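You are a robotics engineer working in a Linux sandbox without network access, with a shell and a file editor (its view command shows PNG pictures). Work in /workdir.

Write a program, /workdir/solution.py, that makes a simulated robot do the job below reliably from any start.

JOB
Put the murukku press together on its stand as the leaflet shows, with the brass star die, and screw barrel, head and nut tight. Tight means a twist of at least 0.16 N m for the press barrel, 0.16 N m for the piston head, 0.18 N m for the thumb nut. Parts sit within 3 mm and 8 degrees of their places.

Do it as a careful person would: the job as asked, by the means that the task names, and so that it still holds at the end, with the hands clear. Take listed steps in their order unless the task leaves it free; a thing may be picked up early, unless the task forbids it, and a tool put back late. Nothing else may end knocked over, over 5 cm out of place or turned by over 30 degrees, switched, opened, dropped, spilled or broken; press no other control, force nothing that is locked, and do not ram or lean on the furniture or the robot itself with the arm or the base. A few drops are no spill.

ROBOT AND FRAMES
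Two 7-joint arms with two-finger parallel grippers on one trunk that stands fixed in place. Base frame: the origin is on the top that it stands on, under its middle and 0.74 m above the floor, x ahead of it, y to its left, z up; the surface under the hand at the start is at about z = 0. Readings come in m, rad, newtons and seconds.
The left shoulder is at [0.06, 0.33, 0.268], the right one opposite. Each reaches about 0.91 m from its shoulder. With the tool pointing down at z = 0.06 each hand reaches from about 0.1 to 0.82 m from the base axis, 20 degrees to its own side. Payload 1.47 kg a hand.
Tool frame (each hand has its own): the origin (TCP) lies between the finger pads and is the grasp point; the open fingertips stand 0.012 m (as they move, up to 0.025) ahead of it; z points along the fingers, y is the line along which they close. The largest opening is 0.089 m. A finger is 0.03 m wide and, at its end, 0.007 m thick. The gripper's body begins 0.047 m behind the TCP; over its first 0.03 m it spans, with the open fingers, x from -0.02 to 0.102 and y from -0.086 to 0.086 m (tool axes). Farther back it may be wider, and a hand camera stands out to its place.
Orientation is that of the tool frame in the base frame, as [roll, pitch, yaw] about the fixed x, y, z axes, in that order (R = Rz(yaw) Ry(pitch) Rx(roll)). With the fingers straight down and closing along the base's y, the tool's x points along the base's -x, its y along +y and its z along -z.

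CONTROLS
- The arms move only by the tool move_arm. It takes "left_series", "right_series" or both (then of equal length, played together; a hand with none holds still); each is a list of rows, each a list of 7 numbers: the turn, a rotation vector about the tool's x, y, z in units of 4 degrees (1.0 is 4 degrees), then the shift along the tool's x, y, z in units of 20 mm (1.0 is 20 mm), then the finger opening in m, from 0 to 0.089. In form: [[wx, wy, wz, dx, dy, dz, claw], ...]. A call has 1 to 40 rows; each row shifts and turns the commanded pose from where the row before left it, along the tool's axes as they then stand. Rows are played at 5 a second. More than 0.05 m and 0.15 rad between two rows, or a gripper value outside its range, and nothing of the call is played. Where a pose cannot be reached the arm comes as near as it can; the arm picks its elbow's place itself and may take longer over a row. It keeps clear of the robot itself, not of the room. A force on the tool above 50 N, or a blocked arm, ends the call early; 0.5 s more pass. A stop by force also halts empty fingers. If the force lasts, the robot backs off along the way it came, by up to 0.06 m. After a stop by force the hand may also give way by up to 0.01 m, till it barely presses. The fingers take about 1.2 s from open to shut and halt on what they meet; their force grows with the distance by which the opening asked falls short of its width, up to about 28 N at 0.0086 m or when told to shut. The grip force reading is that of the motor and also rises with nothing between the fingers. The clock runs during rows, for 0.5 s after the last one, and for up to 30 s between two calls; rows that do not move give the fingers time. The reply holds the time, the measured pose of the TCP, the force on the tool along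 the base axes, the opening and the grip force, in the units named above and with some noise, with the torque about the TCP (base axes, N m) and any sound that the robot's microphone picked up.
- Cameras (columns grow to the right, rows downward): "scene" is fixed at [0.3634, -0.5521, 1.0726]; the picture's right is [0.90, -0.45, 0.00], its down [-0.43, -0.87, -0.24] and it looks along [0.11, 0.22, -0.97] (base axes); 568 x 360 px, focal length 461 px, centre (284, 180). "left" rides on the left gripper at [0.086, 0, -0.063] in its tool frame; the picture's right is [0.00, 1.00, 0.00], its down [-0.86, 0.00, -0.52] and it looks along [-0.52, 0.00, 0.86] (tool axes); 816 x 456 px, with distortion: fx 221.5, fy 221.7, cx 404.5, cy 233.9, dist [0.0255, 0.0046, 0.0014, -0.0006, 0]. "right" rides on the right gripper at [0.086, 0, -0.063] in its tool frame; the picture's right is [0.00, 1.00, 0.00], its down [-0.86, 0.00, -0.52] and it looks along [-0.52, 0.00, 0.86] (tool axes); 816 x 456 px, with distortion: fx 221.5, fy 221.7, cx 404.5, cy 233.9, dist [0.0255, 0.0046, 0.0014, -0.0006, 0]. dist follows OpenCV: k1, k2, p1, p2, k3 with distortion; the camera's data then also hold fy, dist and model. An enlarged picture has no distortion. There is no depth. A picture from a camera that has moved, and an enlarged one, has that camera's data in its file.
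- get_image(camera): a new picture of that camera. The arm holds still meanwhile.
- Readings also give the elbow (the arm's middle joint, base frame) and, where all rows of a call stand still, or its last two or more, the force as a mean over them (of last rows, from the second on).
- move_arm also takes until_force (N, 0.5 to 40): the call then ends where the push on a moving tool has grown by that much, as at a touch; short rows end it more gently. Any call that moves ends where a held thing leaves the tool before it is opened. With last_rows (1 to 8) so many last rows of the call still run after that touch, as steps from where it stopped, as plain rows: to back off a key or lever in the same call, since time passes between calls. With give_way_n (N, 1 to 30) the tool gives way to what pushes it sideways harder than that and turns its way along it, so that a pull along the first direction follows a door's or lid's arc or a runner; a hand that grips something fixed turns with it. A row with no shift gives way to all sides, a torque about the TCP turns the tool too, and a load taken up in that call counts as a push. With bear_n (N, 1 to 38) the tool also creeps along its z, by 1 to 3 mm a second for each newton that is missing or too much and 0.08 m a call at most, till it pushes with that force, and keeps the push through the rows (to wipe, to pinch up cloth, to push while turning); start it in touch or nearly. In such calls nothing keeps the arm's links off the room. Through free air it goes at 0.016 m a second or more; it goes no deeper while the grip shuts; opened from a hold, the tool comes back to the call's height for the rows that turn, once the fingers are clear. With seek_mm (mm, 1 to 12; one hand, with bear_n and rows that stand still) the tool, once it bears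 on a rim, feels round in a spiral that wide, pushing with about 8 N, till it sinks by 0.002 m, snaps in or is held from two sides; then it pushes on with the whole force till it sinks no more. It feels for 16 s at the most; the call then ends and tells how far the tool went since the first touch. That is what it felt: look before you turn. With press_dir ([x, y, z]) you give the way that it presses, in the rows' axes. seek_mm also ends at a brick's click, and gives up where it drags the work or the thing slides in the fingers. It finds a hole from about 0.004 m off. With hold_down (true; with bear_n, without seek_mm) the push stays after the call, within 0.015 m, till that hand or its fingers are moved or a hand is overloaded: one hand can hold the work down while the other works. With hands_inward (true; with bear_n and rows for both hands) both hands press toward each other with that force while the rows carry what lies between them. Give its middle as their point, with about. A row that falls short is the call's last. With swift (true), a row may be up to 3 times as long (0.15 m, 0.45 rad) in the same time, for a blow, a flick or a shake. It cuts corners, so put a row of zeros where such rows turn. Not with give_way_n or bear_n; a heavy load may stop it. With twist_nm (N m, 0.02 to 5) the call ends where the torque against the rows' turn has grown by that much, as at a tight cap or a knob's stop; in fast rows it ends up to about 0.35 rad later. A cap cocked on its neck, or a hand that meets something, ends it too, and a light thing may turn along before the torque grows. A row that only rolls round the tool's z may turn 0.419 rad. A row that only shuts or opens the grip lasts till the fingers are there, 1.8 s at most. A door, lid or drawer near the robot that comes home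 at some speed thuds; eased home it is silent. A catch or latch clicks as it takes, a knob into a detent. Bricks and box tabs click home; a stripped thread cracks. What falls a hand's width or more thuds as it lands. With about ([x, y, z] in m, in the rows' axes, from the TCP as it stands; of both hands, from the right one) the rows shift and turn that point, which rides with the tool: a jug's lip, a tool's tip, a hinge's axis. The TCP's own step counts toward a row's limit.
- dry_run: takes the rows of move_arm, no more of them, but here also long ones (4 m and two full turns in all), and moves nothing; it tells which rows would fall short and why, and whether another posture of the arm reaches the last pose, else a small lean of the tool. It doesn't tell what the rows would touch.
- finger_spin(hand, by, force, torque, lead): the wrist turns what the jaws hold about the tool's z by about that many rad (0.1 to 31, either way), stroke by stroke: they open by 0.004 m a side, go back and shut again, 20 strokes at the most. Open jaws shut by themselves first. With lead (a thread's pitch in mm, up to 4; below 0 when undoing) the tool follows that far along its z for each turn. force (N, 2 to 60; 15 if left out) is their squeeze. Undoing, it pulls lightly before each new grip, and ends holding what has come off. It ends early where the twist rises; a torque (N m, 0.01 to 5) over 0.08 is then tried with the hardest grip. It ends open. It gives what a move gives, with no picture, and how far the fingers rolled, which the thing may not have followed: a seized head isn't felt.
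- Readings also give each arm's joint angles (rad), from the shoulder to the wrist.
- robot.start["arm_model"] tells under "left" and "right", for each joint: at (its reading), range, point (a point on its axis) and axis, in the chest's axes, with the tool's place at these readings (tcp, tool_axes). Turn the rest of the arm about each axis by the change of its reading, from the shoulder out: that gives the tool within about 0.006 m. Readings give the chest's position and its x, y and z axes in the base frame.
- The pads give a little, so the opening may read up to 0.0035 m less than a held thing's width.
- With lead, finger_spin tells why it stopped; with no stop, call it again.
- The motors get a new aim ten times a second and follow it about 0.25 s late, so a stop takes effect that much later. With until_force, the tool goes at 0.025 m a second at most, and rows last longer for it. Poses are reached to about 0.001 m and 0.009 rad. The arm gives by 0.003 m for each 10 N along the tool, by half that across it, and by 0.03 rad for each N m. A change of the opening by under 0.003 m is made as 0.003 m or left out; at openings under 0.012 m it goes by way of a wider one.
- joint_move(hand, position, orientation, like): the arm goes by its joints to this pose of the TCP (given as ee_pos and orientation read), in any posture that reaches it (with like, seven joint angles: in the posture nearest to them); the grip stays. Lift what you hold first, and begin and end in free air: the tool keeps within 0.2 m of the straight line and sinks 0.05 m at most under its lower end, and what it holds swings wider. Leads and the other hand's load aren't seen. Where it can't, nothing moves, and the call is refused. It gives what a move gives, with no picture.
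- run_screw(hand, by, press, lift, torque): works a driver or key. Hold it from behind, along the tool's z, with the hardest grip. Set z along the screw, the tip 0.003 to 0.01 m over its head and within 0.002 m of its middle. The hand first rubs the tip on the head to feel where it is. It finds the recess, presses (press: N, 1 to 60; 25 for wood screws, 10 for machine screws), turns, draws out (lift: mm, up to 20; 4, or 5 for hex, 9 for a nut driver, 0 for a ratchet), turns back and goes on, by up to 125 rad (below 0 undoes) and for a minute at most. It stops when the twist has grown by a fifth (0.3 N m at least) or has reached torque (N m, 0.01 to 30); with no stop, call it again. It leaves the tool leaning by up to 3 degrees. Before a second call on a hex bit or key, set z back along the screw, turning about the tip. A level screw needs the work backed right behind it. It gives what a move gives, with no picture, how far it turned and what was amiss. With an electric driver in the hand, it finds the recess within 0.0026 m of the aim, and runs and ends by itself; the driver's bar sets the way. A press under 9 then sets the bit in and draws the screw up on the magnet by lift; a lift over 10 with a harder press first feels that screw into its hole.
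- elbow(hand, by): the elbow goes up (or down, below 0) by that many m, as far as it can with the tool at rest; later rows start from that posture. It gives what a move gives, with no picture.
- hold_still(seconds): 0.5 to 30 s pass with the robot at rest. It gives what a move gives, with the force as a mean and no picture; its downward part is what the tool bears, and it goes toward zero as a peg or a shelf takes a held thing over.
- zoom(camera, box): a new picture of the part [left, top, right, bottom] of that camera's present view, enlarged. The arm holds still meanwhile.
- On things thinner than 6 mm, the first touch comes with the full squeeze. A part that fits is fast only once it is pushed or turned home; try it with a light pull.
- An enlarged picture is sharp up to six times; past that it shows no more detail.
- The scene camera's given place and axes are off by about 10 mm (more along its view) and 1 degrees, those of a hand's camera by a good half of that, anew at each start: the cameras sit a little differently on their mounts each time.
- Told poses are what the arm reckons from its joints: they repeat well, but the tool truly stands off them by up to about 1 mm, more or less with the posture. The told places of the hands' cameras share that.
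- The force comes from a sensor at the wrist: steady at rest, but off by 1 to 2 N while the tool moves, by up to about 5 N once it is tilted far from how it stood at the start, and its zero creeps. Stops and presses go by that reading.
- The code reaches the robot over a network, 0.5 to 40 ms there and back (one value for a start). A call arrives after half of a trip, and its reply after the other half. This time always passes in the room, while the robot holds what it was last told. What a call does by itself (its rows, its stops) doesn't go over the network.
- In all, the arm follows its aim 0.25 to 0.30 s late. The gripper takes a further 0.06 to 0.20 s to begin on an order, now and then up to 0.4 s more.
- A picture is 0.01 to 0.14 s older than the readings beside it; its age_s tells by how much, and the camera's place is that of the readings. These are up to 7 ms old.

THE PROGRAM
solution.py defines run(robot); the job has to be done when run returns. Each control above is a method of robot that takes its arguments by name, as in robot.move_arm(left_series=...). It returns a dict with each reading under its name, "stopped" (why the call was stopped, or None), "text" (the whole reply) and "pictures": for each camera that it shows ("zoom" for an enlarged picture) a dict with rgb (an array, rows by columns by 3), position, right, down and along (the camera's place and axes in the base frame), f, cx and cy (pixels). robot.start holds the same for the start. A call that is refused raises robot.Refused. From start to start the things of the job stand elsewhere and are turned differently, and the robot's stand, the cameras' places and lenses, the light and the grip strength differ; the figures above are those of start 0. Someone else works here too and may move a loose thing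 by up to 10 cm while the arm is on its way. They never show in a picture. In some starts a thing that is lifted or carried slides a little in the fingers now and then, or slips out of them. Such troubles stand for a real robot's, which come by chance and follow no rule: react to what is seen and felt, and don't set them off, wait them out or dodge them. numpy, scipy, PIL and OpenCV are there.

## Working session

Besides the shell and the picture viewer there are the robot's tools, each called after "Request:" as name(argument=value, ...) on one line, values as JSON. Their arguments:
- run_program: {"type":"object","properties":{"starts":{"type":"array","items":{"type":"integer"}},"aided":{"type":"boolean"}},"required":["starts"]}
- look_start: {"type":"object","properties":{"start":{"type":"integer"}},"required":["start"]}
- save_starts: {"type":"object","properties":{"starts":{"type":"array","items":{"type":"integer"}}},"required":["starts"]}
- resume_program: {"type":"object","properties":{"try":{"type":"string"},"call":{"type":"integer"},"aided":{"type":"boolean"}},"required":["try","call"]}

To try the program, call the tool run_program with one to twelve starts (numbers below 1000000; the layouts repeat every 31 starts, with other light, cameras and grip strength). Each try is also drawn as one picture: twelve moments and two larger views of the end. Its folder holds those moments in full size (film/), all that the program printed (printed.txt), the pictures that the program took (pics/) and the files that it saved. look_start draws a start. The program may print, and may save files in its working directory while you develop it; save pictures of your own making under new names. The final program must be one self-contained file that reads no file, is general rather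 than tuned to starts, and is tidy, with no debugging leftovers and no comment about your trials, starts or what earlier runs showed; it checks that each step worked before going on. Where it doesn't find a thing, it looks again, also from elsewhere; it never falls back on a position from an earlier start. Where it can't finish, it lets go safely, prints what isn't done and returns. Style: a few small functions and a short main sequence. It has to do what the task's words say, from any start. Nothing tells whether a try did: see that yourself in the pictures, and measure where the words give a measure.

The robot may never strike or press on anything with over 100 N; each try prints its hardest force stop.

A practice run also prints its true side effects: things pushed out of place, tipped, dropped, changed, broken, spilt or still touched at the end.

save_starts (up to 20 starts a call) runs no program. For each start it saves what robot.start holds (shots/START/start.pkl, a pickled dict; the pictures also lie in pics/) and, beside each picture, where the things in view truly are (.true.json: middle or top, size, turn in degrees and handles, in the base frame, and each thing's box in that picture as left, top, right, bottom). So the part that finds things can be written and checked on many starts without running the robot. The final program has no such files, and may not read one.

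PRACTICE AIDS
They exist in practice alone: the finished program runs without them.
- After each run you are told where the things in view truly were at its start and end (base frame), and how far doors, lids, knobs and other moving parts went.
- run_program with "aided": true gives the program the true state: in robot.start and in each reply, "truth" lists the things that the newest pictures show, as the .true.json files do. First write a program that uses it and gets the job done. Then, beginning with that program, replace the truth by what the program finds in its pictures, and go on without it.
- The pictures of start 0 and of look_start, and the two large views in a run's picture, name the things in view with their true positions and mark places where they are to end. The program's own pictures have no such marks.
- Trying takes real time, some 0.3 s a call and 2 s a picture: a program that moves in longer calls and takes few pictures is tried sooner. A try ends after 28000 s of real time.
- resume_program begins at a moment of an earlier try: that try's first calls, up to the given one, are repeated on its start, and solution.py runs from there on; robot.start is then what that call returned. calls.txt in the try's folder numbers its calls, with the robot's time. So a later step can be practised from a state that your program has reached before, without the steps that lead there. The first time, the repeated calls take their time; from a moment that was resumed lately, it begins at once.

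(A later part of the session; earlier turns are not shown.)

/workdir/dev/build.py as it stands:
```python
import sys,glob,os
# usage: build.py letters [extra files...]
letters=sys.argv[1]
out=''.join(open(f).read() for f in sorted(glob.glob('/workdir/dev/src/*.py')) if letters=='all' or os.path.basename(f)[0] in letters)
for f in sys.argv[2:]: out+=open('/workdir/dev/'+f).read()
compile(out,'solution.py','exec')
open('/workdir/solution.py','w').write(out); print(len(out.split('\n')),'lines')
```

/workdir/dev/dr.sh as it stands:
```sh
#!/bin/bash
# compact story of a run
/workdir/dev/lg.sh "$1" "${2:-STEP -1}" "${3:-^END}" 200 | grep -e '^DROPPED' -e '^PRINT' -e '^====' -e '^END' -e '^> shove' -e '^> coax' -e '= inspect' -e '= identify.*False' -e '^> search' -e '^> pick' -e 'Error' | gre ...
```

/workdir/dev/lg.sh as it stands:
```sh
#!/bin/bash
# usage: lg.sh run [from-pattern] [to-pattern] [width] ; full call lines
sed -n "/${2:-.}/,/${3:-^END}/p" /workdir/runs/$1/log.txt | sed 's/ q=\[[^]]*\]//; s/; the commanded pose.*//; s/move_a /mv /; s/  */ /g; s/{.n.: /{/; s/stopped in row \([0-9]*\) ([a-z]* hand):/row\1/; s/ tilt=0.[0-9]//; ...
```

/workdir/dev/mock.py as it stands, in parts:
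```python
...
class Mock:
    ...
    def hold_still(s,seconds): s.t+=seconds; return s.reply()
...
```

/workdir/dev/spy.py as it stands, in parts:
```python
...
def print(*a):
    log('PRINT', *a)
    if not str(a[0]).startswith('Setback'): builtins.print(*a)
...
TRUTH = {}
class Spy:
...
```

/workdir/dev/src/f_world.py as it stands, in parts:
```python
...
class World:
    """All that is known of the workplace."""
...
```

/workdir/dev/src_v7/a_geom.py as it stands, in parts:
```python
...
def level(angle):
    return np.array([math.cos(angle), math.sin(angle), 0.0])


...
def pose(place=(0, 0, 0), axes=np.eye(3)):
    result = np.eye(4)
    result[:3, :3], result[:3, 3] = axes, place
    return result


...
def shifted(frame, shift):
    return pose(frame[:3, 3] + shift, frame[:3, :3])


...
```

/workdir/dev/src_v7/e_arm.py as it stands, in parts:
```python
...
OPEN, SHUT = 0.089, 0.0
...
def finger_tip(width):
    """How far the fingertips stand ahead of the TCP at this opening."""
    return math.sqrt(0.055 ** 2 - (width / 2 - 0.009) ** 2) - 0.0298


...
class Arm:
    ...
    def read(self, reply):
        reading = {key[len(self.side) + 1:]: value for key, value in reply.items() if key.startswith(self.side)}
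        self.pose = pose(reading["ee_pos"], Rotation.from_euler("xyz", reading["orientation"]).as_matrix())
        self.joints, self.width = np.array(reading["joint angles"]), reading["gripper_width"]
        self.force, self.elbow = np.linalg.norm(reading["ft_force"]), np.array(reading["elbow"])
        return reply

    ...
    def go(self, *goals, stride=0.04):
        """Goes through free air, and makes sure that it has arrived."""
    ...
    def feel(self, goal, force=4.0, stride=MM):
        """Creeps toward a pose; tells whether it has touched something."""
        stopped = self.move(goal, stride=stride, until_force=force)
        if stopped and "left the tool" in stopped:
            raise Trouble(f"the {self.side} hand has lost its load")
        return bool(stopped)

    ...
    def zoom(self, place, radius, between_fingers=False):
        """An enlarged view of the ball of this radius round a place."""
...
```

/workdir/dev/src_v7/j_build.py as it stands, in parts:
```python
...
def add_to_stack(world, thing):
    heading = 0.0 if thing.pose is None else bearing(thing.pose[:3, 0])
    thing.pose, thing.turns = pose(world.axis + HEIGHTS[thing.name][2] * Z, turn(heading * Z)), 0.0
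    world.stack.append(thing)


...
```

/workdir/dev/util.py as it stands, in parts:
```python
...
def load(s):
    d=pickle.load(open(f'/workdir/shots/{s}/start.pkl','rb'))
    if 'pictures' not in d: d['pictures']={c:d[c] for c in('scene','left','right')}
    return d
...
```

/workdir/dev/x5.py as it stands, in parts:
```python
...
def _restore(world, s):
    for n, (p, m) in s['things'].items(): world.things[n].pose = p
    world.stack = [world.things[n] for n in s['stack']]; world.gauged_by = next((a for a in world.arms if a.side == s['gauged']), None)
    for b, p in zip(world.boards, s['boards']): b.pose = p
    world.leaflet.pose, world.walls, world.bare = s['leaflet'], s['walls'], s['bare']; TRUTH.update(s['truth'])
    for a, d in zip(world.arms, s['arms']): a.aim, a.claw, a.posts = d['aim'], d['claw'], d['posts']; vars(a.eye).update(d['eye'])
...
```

Request:
run_program(starts=[124,125,127,128,129,130,144,152], aided=true)

```text
start 124: the program ran to its end; ended at 1477 s after 777 calls; force stops 0; side effects: press crank was dropped, not set down; picture: runs/054_start124/film.png
truly, at the start (base frame, m): press stand middle [0.472, -0.208, 0.011], turned -84.0 degrees; die ring middle [0.36, -0.04, 0.02], turned -50.0 degrees; star die middle [0.232, -0.073, 0.022], turned -30.0 degrees; crank middle [0.739, -0.366, 0.035], turned -178.0 degrees; washer middle [0.69, -0.493, 0.023], turned -45.0 degrees; press barrel middle [0.219, 0.06, 0.037], turned 29.0 degrees; piston head middle [0.618, -0.278, 0.03], turned 85.0 degrees; thumb nut middle [0.844, -0.463, 0.007], turned -20.0 degrees; murukku press leaflet middle [0.624, -0.035, 0.133], turned -42.0 degrees; ribbon die middle [0.302, -0.113, 0.022], turned -30.0 degrees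; die board middle [0.257, -0.03, 0.011], turned -30.0 degrees; sev die middle [0.162, -0.034, 0.022], turned -30.0 degrees
truly, at the end (base frame, m): press stand middle [0.474, -0.208, 0.011], turned -89.0 degrees; die ring middle [0.473, -0.208, 0.025], turned 56.0 degrees; crank middle [0.456, -0.181, 0.165], turned 121.0 degrees; washer middle [0.473, -0.209, 0.155], turned 32.0 degrees; press barrel middle [0.473, -0.208, 0.07], turned -40.0 degrees; piston head middle [0.473, -0.208, 0.1], turned -57.0 degrees; thumb nut middle [0.473, -0.208, 0.164], turned 96.0 degrees
The press is put together and tight.

start 125: the program ran to its end; ended at 2040 s after 1456 calls; force stops 1, the hardest at 50 N; side effects: none; picture: runs/054_start125/film.png
truly, at the start (base frame, m): press stand middle [0.342, 0.236, 0.011], turned 3.0 degrees; die ring middle [0.612, 0.237, 0.02], turned -133.0 degrees; star die middle [0.583, 0.345, 0.022], turned -133.0 degrees; crank middle [0.177, 0.003, 0.035], turned -127.0 degrees; washer middle [0.127, -0.087, 0.023], turned -137.0 degrees; press barrel middle [0.721, 0.255, 0.034], turned -73.0 degrees; piston head middle [0.208, -0.097, 0.04], turned 42.0 degrees; thumb nut middle [0.119, -0.163, 0.013], turned -55.0 degrees; murukku press leaflet middle [0.569, -0.046, 0.133], turned -135.0 degrees; ribbon die middle [0.528, 0.286, 0.022], turned -133.0 degrees; sev die middle [0.637, 0.404, 0.022], turned -133.0 degrees; crank board middle [0.209, -0.086, 0.011], turned -137.0 degrees; die board middle [0.619, 0.311, 0.011], turned -133.0 degrees
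truly, at the end (base frame, m): press stand middle [0.345, 0.236, 0.011], turned 1.0 degrees; die ring middle [0.346, 0.237, 0.025], turned 167.0 degrees; crank middle [0.364, 0.266, 0.162], turned 60.0 degrees; washer middle [0.346, 0.237, 0.157], turned 2.0 degrees; press barrel middle [0.346, 0.237, 0.07], turned -175.0 degrees; piston head middle [0.346, 0.237, 0.1], turned 60.0 degrees; thumb nut middle [0.402, 0.053, 0.007], turned 16.0 degrees
Not done: nut screwed on

start 127: the program ran to its end; ended at 2867 s after 1909 calls; force stops 0; side effects: none; picture: runs/054_start127/film.png
truly, at the start (base frame, m): press stand middle [0.329, 0.222, 0.011], turned -137.0 degrees; die ring middle [0.457, 0.6, 0.016], turned -116.0 degrees; star die middle [0.315, 0.47, 0.022], turned -90.0 degrees; crank middle [0.32, -0.065, 0.035], turned 167.0 degrees; washer middle [0.245, -0.113, 0.023], turned -105.0 degrees; press barrel middle [0.39, 0.484, 0.037], turned 56.0 degrees; piston head middle [0.346, -0.183, 0.038], turned -122.0 degrees; thumb nut middle [0.317, -0.274, 0.007], turned -52.0 degrees; ribbon die middle [0.315, 0.39, 0.022], turned -90.0 degrees; die board middle [0.365, 0.47, 0.011], turned -90.0 degrees; sev die middle [0.315, 0.55, 0.022], turned -90.0 degrees; murukku press leaflet middle [0.58, 0.221, 0.133], turned -90.0 degrees; crank board middle [0.314, -0.07, 0.011], turned -105.0 degrees
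truly, at the end (base frame, m): press stand middle [0.331, 0.223, 0.011], turned -138.0 degrees; die ring middle [0.332, 0.224, 0.025], turned 120.0 degrees; crank middle [0.347, 0.254, 0.162], turned 65.0 degrees; press barrel middle [0.332, 0.224, 0.07], turned -135.0 degrees; piston head middle [0.332, 0.224, 0.1], turned 155.0 degrees; thumb nut middle [0.317, -0.274, 0.007], turned -52.0 degrees
Not done: washer on the stud, nut screwed on

start 128: the program ran to its end; ended at 765 s after 421 calls; force stops 0; side effects: none; picture: runs/054_start128/film.png
truly, at the start (base frame, m): press stand middle [0.188, 0.013, 0.011], turned 161.0 degrees; die ring middle [0.304, 0.222, 0.02], turned 103.0 degrees; star die middle [0.217, 0.343, 0.022], turned -94.0 degrees; crank middle [0.245, -0.198, 0.035], turned 75.0 degrees; washer middle [0.239, -0.34, 0.023], turned -91.0 degrees; press barrel middle [0.297, 0.42, 0.037], turned -82.0 degrees; piston head middle [0.317, -0.304, 0.04], turned 148.0 degrees; thumb nut middle [0.309, -0.402, 0.01], turned -40.0 degrees; murukku press leaflet middle [0.542, 0.029, 0.133], turned -93.0 degrees; crank board middle [0.295, -0.281, 0.011], turned -91.0 degrees; ribbon die middle [0.212, 0.263, 0.022], turned -94.0 degrees; die board middle [0.267, 0.339, 0.011], turned -94.0 degrees
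truly, at the end (base frame, m): press stand middle [0.188, 0.013, 0.011], turned 161.0 degrees; die ring middle [0.186, 0.013, 0.025], turned 95.0 degrees; star die middle [0.189, 0.015, 0.029], turned 2.0 degrees; crank middle [0.245, -0.198, 0.035], turned 75.0 degrees; washer middle [0.239, -0.34, 0.023], turned -91.0 degrees; press barrel middle [0.361, 0.09, 0.048], turned -172.0 degrees; piston head middle [0.317, -0.304, 0.04], turned 148.0 degrees; thumb nut middle [0.309, -0.402, 0.01], turned -40.0 degrees
Not done: star die in the ring, barrel screwed in, head screwed on, crank on the square, washer on the stud, nut screwed on

start 129: the program ran to its end; ended at 2726 s after 1214 calls; force stops 0; side effects: none; picture: runs/054_start129/film.png
truly, at the start (base frame, m): press stand middle [0.277, -0.088, 0.011], turned 77.0 degrees; die ring middle [0.409, 0.215, 0.02], turned -117.0 degrees; star die middle [0.261, 0.24, 0.022], turned -86.0 degrees; crank middle [0.337, -0.444, 0.035], turned 127.0 degrees; press barrel middle [0.337, 0.347, 0.037], turned -119.0 degrees; piston head middle [0.263, -0.289, 0.04], turned 18.0 degrees; thumb nut middle [0.315, -0.53, 0.007], turned 41.0 degrees; murukku press leaflet middle [0.525, -0.117, 0.133], turned -92.0 degrees; crank board middle [0.267, -0.372, 0.011], turned -90.0 degrees; ribbon die middle [0.266, 0.16, 0.022], turned -86.0 degrees; die board middle [0.311, 0.243, 0.011], turned -86.0 degrees
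truly, at the end (base frame, m): press stand middle [0.277, -0.084, 0.011], turned 70.0 degrees; die ring middle [0.278, -0.083, 0.025], turned -140.0 degrees; crank middle [0.283, -0.051, 0.165], turned 80.0 degrees; washer middle [0.277, -0.083, 0.155], turned 0.0 degrees; press barrel middle [0.278, -0.083, 0.07], turned -178.0 degrees; piston head middle [0.278, -0.083, 0.1], turned 172.0 degrees; thumb nut middle [0.278, -0.083, 0.164], turned 112.0 degrees
The press is put together and tight.

start 130: the program ran to its end; ended at 1278 s after 687 calls; force stops 0; side effects: none; picture: runs/054_start130/film.png
truly, at the start (base frame, m): press stand middle [0.485, -0.232, 0.011], turned -163.0 degrees; die ring middle [0.321, -0.028, 0.02], turned -47.0 degrees; star die middle [0.211, -0.05, 0.022], turned -47.0 degrees; crank middle [0.64, -0.312, 0.01], turned -151.0 degrees; washer middle [0.683, -0.519, 0.023], turned -58.0 degrees; press barrel middle [0.278, 0.082, 0.037], turned -95.0 degrees; piston head middle [0.697, -0.409, 0.04], turned -63.0 degrees; thumb nut middle [0.602, -0.431, 0.019], turned 111.0 degrees; murukku press leaflet middle [0.577, -0.011, 0.133], turned -46.0 degrees; ribbon die middle [0.266, -0.108, 0.022], turned -47.0 degrees; die board middle [0.247, -0.015, 0.011], turned -47.0 degrees; crank board middle [0.699, -0.439, 0.011], turned -58.0 degrees; sev die middle [0.156, 0.008, 0.022], turned -47.0 degrees
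truly, at the end (base frame, m): press stand middle [0.49, -0.233, 0.011], turned -168.0 degrees; die ring middle [0.49, -0.234, 0.025], turned 50.0 degrees; crank middle [0.475, -0.206, 0.165], turned 119.0 degrees; washer middle [0.49, -0.235, 0.155], turned 45.0 degrees; press barrel middle [0.49, -0.234, 0.07], turned -78.0 degrees; piston head middle [0.49, -0.234, 0.1], turned 121.0 degrees; thumb nut middle [0.49, -0.234, 0.164], turned -151.0 degrees
The press is put together and tight.

start 144: the program ran to its end; ended at 2803 s after 2284 calls; force stops 0; side effects: none; picture: runs/054_start144/film.png
truly, at the start (base frame, m): press stand middle [0.314, 0.121, 0.011], turned 150.0 degrees; die ring middle [0.515, 0.338, 0.02], turned 141.0 degrees; star die middle [0.519, 0.425, 0.022], turned -163.0 degrees; crank middle [0.13, -0.084, 0.035], turned -144.0 degrees; washer middle [0.081, -0.066, 0.023], turned -135.0 degrees; press barrel middle [0.629, 0.342, 0.037], turned -21.0 degrees; piston head middle [0.264, -0.068, 0.04], turned -153.0 degrees; thumb nut middle [0.127, -0.183, 0.019], turned -105.0 degrees; murukku press leaflet middle [0.534, -0.01, 0.133], turned -135.0 degrees; ribbon die middle [0.443, 0.401, 0.022], turned -163.0 degrees; die board middle [0.534, 0.378, 0.011], turned -163.0 degrees; sev die middle [0.596, 0.449, 0.022], turned -163.0 degrees; crank board middle [0.162, -0.063, 0.011], turned -135.0 degrees
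truly, at the end (base frame, m): press stand middle [0.315, 0.12, 0.011], turned 149.0 degrees; die ring middle [0.42, 0.247, 0.029], turned -160.0 degrees; star die middle [0.422, 0.244, 0.028], turned 30.0 degrees; crank middle [0.13, -0.084, 0.035], turned -144.0 degrees; washer middle [0.081, -0.066, 0.023], turned -135.0 degrees; press barrel middle [0.396, 0.286, 0.027], turned -158.0 degrees; piston head middle [0.314, 0.122, 0.082], turned -38.0 degrees; thumb nut middle [0.127, -0.183, 0.019], turned -105.0 degrees
Not done: head screwed on, crank on the square, washer on the stud, nut screwed on

start 152: the program ran to its end; ended at 1736 s after 972 calls; force stops 0; side effects: none; picture: runs/054_start152/film.png
truly, at the start (base frame, m): press stand middle [0.416, -0.15, 0.011], turned -102.0 degrees; die ring middle [0.297, 0.003, 0.02], turned -178.0 degrees; crank middle [0.741, -0.429, 0.023], turned -155.0 degrees; washer middle [0.636, -0.41, 0.023], turned -45.0 degrees; press barrel middle [0.265, 0.115, 0.037], turned -125.0 degrees; piston head middle [0.591, -0.251, 0.04], turned 43.0 degrees; thumb nut middle [0.645, -0.331, 0.019], turned -148.0 degrees; murukku press leaflet middle [0.57, 0.046, 0.133], turned -44.0 degrees; crank board middle [0.633, -0.329, 0.011], turned -45.0 degrees; die board middle [0.192, 0.069, 0.011], turned -53.0 degrees
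truly, at the end (base frame, m): press stand middle [0.42, -0.149, 0.011], turned -106.0 degrees; die ring middle [0.419, -0.149, 0.025], turned -28.0 degrees; crank middle [0.402, -0.121, 0.165], turned 122.0 degrees; washer middle [0.419, -0.149, 0.155], turned -133.0 degrees; press barrel middle [0.419, -0.149, 0.07], turned -28.0 degrees; piston head middle [0.419, -0.149, 0.1], turned -146.0 degrees; thumb nut middle [0.419, -0.149, 0.164], turned -13.0 degrees
The press is put together and tight.
```

```bash
cd /workdir; dev/dr.sh 054_start125 'STEP 4' '^END' 420 | head -16; echo; dev/dr.sh 054_start127 'STEP 4' '^END' 420 | head -12
```

```text
STEP 4 crank on the square call 499;  insp crank [.178 .003 .035 ] tilt .0 true [.177 .003 .035] tilt 0; Pl
DROPPED crank from [.273 .223 .190] true [.314 .156 .01] tilt 88; S;  insp crank [.313 .156 .010] tilt 87.7 true [.314 .156 .01] tilt 88; Pl;  insp crank [.302 .057 .011] tilt 89.2 true [.301 .056 .01] tilt 88; Pl;  insp crank [.391 .037 .023 ] tilt .0 true [.391 .036 .023] tilt 0; Pl
STEP 5 washer on the stud call 610;  insp washer [.127 -.086 .022] tilt .0 true [.127 -.086 .023] tilt 0; Pl
STEP 6 nut screwed on call 646;  insp nut [.120 -.162 .013] tilt 64.7 true [.119 -.163 .013] tilt 60; Pl;  the left arm was stopped: row4 the held thing left the tool; S;  insp nut [.085 -.181 .007 ] tilt 18.0 true [.085 -.182 .007] tilt 180; Pl;  the left arm was stopped: row4 the held thing left the tool; S;  the left arm was stopped: row5 the arm was blocked (arm near the other arm); S;  insp nut [.086 -.180 .007 
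DROPPED nut from [.328 .104 .136] true [.356 .083 .007] tilt 0; S;  insp nut [.356 .083 .007 ] tilt .0 true [.356 .083 .007] tilt 0; Pl
DROPPED nut from [.297 .210 .179] true [.262 .236 .014] tilt 90; S;  insp nut [.270 .242 .014] tilt 92.9 true [.269 .241 .014] tilt 90; shove nut; S;  insp nut [.273 .198 .007 ] tilt .0 true [.272 .198 .007] tilt 0; Pl;  insp nut [.382 .070 .007 ] tilt .0 true [.382 .071 .007] tilt 0; Pl
DROPPED nut from [.382 .070 .144] true [.402 .053 .007] tilt 180; PRINT Not done: nut screwed on; END



STEP 4 crank on the square call 644;  insp crank [.321 -.064 .035 ] tilt .0 true [.32 -.065 .035] tilt 0; Pl
STEP 5 washer on the stud call 689;  insp washer [.244 -.111 .022] tilt .0 true [.245 -.113 .023] tilt 0; Pl
DROPPED washer from [.324 .226 .207] true [.013 .4 .01] tilt 90; S;  noid;  noid;  insp washer False lost true [.013 .4 .01] tilt 90; S;  noid;  insp washer False lost true [.013 .4 .01] tilt 90; S;  insp washer [.260 .442 .023 ] tilt 9.0 true [.013 .4 .01] tilt 90; shove washer; S;  noid;  noid;  insp washer False lost true [.013 .4 .01] tilt 90; S; noid+;  insp washer [.268 .357 .023 ] tilt 9.0 true [.013 .4 .01] t
```

```bash
cd /workdir; dev/dr.sh 054_start128 'STEP 1' '^END' 700 | head -8; echo; dev/dr.sh 054_start144 'STEP 2' '^END' 420 | head -10; grep -c leant runs/054_*/log.txt | tr '\n' ' '
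```

```text
STEP 1 star die in the ring call 164;  insp star die [.216 .343 .022] tilt .0 true [.217 .343 .022] tilt 0; Pr; coax_die; coax_die; coax_die; coax_die; coax_die; coax_die; S;  noid;  the die does not lie in the ring.;  insp star die [.171 .006 .022] tilt 84.2 true [.189 .015 .029] tilt 21; shove star die;  the star die is out of reach.;  noid;  insp star die False lost true [.189 .015 .029] tilt 21; S;  noid;  noid;  insp star die [.361 .090 .001] tilt .0 true [.189 .015 .029] tilt 21; shove star die;  the star die is out of reach.;  insp star die [.361 .090 .001] tilt .0 true [.189 .015 .029] tilt 21; shove star die;  the star die is out of reach.;  insp star die [.361 .090 .001] tilt .0 tr



STEP 2 barrel screwed in call 211;  insp barrel [.447 .153 .047] tilt .0 true [.447 .154 .048] tilt 0; Pl
STEP 3 head screwed on call 291;  insp head [.263 -.069 .040] tilt 84.2 true [.264 -.068 .04] tilt 84; Pr;  insp head [.298 -.216 .065] tilt .0 true [.297 -.216 .065] tilt 0; Pl
DROPPED head from [.315 .120 .229] true [.179 .227 .028] tilt 84; S;  insp head [.177 .228 .027] tilt 81.4 true [.179 .227 .028] tilt 84; Pr;  the right arm has met something.;  insp head [.316 .294 .027] tilt 85.7 true [.315 .295 .028] tilt 84; Pl;  insp head [.357 .255 .065] tilt .0 true [.357 .255 .065] tilt 0; Pl;  the head sits askew in the fingers.;  insp head [.360 .259 .065] tilt .0 true [.36 .259 .065] tilt 
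DROPPED head from [.315 .121 .230] true [.314 .122 .082] tilt 0; S;  insp head [.427 .235 .028] tilt 9.3 true [.314 .122 .082] tilt 0; Pl;  the head has been moved.;  noid;  insp head False lost true [.314 .122 .082] tilt 0; S; noid+;  the head is nowhere in sight.; S; noid+;  the head is nowhere in sight.; S; noid+;  the head is nowhere in sight.; S; noid+;  the head is nowhere in sight.; S; noid+;  the head is nowh

runs/054_start124/log.txt:0 runs/054_start125/log.txt:12 runs/054_start127/log.txt:0 runs/054_start128/log.txt:0 runs/054_start129/log.txt:0 runs/054_start130/log.txt:0 runs/054_start144/log.txt:0 runs/054_start152/log.txt:0 
```

```bash
cd /workdir; dev/lg.sh 054_start128 'STEP 1' 'coax_die' 170 | tail -n 22 | cut -c1-175; python - <<'E'
import pickle
S=pickle.load(open('/workdir/runs/054_start128/shots.pkl','rb'))
for s in S:
    if 160<s['n']<260: t=s['truth']['star die']; r=s['truth']['die ring']; print(s['n'],s['tag'][:14],t['centre'],t['tilt'],t['yaw'],'ring',r['centre'],r['tilt'])
E
grep leant runs/054_start125/log.txt | sed 's/ f=.*q=/ q=/' | cut -c1-200 | head -5
```

```text
 #193 mv r {14, until_force: 6} t=344 p=[0.2177 0.3424 0.0392] tilt=9.9 yaw=113 f=[-0.2 0.3 0.7] tq=[-0.05 -0.06 -0.02] w=0.0629 g=0 
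 #194 mv r {1} t=346 p=[0.2178 0.3423 0.0393] tilt=9.9 yaw=113 f=[-0.1 0.2 0.7] tq=[-0.06 -0.07 -0.01] w=0.0487 g=21 
 #195 mv r {4} t=347 p=[0.2172 0.3417 0.0787] tilt=9.8 yaw=113 f=[-0.3 0.6 -0.1] tq=[-0.11 -0.05 -0.02] w=0.0487 g=21 
 #196 mv r {1} t=348 p=[0.2188 0.3413 0.08 ] tilt=9.9 yaw=113 f=[-0.4 0.6 0.1] tq=[-0.1 -0.09 -0.03] w=0.0487 g=20 
 #198 mv r {17} t=352 p=[0.191 0.0146 0.0782] tilt=10.0 yaw=-150 f=[-0.4 0.1 -0.2] tq=[-0.03 -0.07 0. ] w=0.0487 g=21 
 #199 mv r {1} t=352 p=[0.191 0.0151 0.0789] tilt=10.0 yaw=-150 f=[-0.3 0.2 0. ] tq=[-0.02 -0.07 -0.01] w=0.0487 g=21 
> check_press right
 fit check_press stand 1.00 [0.0003 -0.0006 -0. 0. 0. 0.0232]
> look_in_hand right
 fit look_in_hand star die 0.69 [0.0022 0.001 0.0018 -0.0194 0.036 -0.0001]
 = look_in_hand star die None slid [0. 0. 0. 0. 0. 0.] [0.1883 0.0135 0.0609] true [0.19, 0.015, 0.062] tilt 0 yaw 3.0
 #202 mv r {1} t=353 p=[0.191 0.0151 0.0788] tilt=10.0 yaw=-150 f=[-0.4 0.1 0. ] tq=[-0.01 -0.08 -0.02] w=0.0487 g=21 
 #203 mv r {30, until_force: 3} t=358 p=[0.1916 0.0158 0.0579] tilt=10.0 yaw=-150 f=[-0.7 0.7 0.6] tq=[-0.04 -0.12 0.01] w=0.0487 g=21 row22 FORCE
 #204 mv r {1} t=359 p=[0.1916 0.0157 0.0578] tilt=10.1 yaw=-150 f=[-0.6 0.6 0.4] tq=[-0.07 -0.13 0. ] w=0.0629 g=0 
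 #205 mv r {5} t=361 p=[0.2022 0.0218 0.1268] tilt=10.0 yaw=-150 f=[-0.4 0.2 0. ] tq=[-0.04 -0.1 -0.02] w=0.0629 g=0 
> feel_top
 #207 mv r {7} t=364 p=[0.1885 0.014 0.0768] yaw=-150 f=[-0.5 0.3 0.5] tq=[-0.04 -0.1 -0.03] w=0.0000 g=15 
 #208 mv r {1} t=365 p=[0.1882 0.0142 0.0636] yaw=-150 f=[-0.4 0.3 0.4] tq=[-0.04 -0.1 -0.01] w=0.0000 g=15 
 #209 mv r {25, until_force: 3} t=367 p=[0.1884 0.0144 0.0592] yaw=-150 f=[-1. 0.3 1.6] tq=[-0.02 -0.08 0. ] w=0.0000 g=15 row7 FORCE
 #210 mv r {2} t=368 p=[0.1885 0.0135 0.0872] yaw=-150 f=[-0.2 0. 0.2] tq=[0. -0.06 -0.01] w=0.0000 g=16 
 = feel_top 0.0347 expected 0.0224
> coax_die
167 inspect star d [0.217, 0.343, 0.022] 0 -94.0 ring [0.188, 0.013, 0.025] 0
171 inspect star d [0.217, 0.343, 0.022] 0 -94.0 ring [0.188, 0.013, 0.025] 0
191 last_look star [0.217, 0.343, 0.022] 0 -94.0 ring [0.188, 0.013, 0.025] 0
200 check_press [0.19, 0.015, 0.062] 0 3.0 ring [0.188, 0.013, 0.025] 0
201 look_in_hand [0.19, 0.015, 0.062] 0 3.0 ring [0.188, 0.013, 0.025] 0
  #836 move_a l {'n': 40} t=1352 p=[ 0.1491 -0.1397  0.3868] tilt=59.7 yaw=39 q=[ 0.1  1.8  2.3  1.7 -0.8  1.6 -0. ] the left upper arm leant on something, up to 47 N | hardest press of base, trunk or
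  #837 move_a l {'n': 1} t=1353 p=[ 0.1489 -0.1398  0.3868] tilt=59.8 yaw=39 q=[ 0.1  1.8  2.3  1.7 -0.8  1.6 -0. ] the left upper arm leant on something, up to 8 N | hardest press of base, trunk or a
  #838 move_a l {'n': 4} t=1355 p=[ 0.1912 -0.1275  0.4108] tilt=59.8 yaw=39 q=[ 0.1  1.7  2.3  1.6 -0.7  1.7 -0.1] the left upper arm leant on something, up to 7 N | hardest press of base, trunk or a
  #840 move_a l {'n': 35} t=1357 p=[ 0.1814 -0.1007  0.4163] tilt=58.8 yaw=39 q=[ 0.1  1.7  2.3  1.7 -0.7  1.7 -0. ] the left forearm leant on something, up to 42 N | hardest press of base, trunk or a
  #841 move_a l {'n': 1} t=1358 p=[ 0.1813 -0.1007  0.4162] tilt=58.8 yaw=39 q=[ 0.1  1.7  2.3  1.7 -0.7  1.7 -0. ] the left forearm leant on something, up to 15 N | hardest press of base, trunk or ar
```

```bash
cd /workdir; dev/lg.sh 054_start128 'coax_die' 'STEP 2' 150 | grep -e 'until_force: 6' -e 'feel_top 0' | head -12 | cut -c1-150; cat > dev/x12.py <<'E'

def begin(robot, d, step):
    global T0
    T0 = _time.time(); robot = Spy(robot); robot.n, s = _pickle.load(open(d + '/ck.pkl', 'rb'))[step]
    robot.start = _pickle.load(open(d + '/start.pkl', 'rb')); world = World(robot); r = robot.hold_still(seconds=0.5)
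    for a in world.arms: a.read(r)
    _restore(world, s)
    for a in world.arms: a.aim = a.pose
    return world
def show(arm, world):
    arm.zoom(world.axis + 0.03 * Z, 0.05); t = TRUTH['star die']; builtins.print(t['centre'], t['tilt'], t['yaw'], 'ring', TRUTH['die ring']['centre'], TRUTH['die ring']['tilt'])
def run(robot):
    world = begin(robot, '/workdir/runs/054_start128', 1); die = world.things['star die']; add_to_stack(world, die)
    arm = world.gauged_by = world.arms[1]; arm.claw = SHUT
    arm.go(shifted(arm.aim, 0.03 * Z)); show(arm, world); tip = finger_tip(SHUT); up = arm.aim
    for force in (6, 12):
        arm.go(pose(world.axis + (0.045 + tip) * Z, up[:3, :3])); arm.feel(shifted(arm.aim, -0.026 * Z), force); builtins.print('centre', force, arm.pose[2, 3] - tip); arm.go(up); show(arm, world)
    for heading in np.radians((0, 90, 180, 270)):
        arm.go(pose(world.axis + 0.012 * level(heading) + (0.045 + tip) * Z, up[:3, :3])); arm.feel(shifted(arm.aim, -0.026 * Z), 6); builtins.print('side', heading, arm.pose[2, 3] - tip); arm.go(up); show(arm, world)
E
python dev/build.py all spy.py x5.py x12.py
```

```text
 #216 mv r {15, until_force: 6} t=386 p=[0.156 0.0132 0.0576] yaw=90 f=[-0.4 0.3 0.2] tq=[-0.04 -0.08 -0.02] w=0.0000 g=15 
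 = feel_top 0.0322 expected 0.0224
 #227 mv r {15, until_force: 6} t=413 p=[0.2203 0.0142 0.0575] yaw=-90 f=[0.8 0.4 1.2] tq=[0.02 -0.14 -0.02] w=0.0000 g=15 
 = feel_top 0.0333 expected 0.0224
 #240 mv r {15, until_force: 6} t=438 p=[0.1878 -0.0183 0.0578] yaw=-180 f=[-1.1 0.6 0.2] tq=[-0.04 -0.17 -0.01] w=0.0000 g=15 
 = feel_top 0.0341 expected 0.0224
 #252 mv r {15, until_force: 6} t=464 p=[0.188 0.0457 0.0577] yaw=0 f=[-0.5 1.5 0.7] tq=[-0.02 -0.12 -0.02] w=0.0000 g=15 
 = feel_top 0.0327 expected 0.0224
 #267 mv r {16, until_force: 6} t=494 p=[0.1656 -0.0085 0.0576] yaw=135 f=[-0.9 0.6 0.1] tq=[-0.09 -0.16 -0.02] w=0.0000 g=15 
 = feel_top 0.0313 expected 0.0224
 #279 mv r {16, until_force: 6} t=521 p=[0.2107 0.0357 0.0571] yaw=-45 f=[-0.5 1. 0.1] tq=[-0.03 -0.18 -0.04] w=0.0000 g=15 
2282 lines
```

Request:
resume_program(try="054_start128", call=210, aided=true)

```text
start 128: the program ran to its end; ended at 400 s after 27 calls; force stops 0; side effects: none; picture: runs/055_start128/film.png
truly, at the start (base frame, m): press stand middle [0.188, 0.013, 0.011], turned 161.0 degrees; die ring middle [0.304, 0.222, 0.02], turned 103.0 degrees; star die middle [0.217, 0.343, 0.022], turned -94.0 degrees; crank middle [0.245, -0.198, 0.035], turned 75.0 degrees; washer middle [0.239, -0.34, 0.023], turned -91.0 degrees; press barrel middle [0.297, 0.42, 0.037], turned -82.0 degrees; piston head middle [0.317, -0.304, 0.04], turned 148.0 degrees; thumb nut middle [0.309, -0.402, 0.01], turned -40.0 degrees; murukku press leaflet middle [0.542, 0.029, 0.133], turned -93.0 degrees; crank board middle [0.295, -0.281, 0.011], turned -91.0 degrees; ribbon die middle [0.212, 0.263, 0.022], turned -94.0 degrees; die board middle [0.267, 0.339, 0.011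], turned -94.0 degrees
truly, at the end (base frame, m): press stand middle [0.188, 0.013, 0.011], turned 161.0 degrees; die ring middle [0.188, 0.014, 0.025], turned 94.0 degrees; star die middle [0.191, 0.016, 0.029], turned 1.0 degrees; crank middle [0.245, -0.198, 0.035], turned 75.0 degrees; washer middle [0.239, -0.34, 0.023], turned -91.0 degrees; press barrel middle [0.361, 0.09, 0.048], turned -172.0 degrees; piston head middle [0.317, -0.304, 0.04], turned 148.0 degrees; thumb nut middle [0.309, -0.402, 0.01], turned -40.0 degrees; ribbon die middle [0.212, 0.263, 0.022], turned -94.0 degrees; crank board middle [0.295, -0.281, 0.011], turned -91.0 degrees; murukku press leaflet middle [0.542, 0.029, 0.133], turned -93.0 degrees; die board middle [0.267, 0.339, 0.011], turned -94.0 degrees; sev die middle [0.223, 0.423, 0.022], turned -94.0 degrees
[0.191, 0.016, 0.029] 21 0.0 ring [0.188, 0.013, 0.025] 0
centre 6 0.034341360134997855
[0.191, 0.016, 0.029] 21 0.0 ring [0.188, 0.013, 0.025] 0
centre 12 0.03424136013499786
[0.191, 0.016, 0.029] 21 1.0 ring [0.188, 0.014, 0.025] 0
side 0.0 0.037741360134997855
[0.191, 0.016, 0.029] 20 1.0 ring [0.188, 0.014, 0.025] 0
side 1.5707963267948966 0.03694136013499786
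[0.191, 0.016, 0.029] 20 1.0 ring [0.188, 0.014, 0.025] 0
side 3.141592653589793 0.03154136013499786
[0.191, 0.016, 0.029] 20 1.0 ring [0.188, 0.014, 0.025] 0
side 4.71238898038469 0.031641360134997853
[0.191, 0.016, 0.029] 21 1.0 ring [0.188, 0.014, 0.025] 0
```

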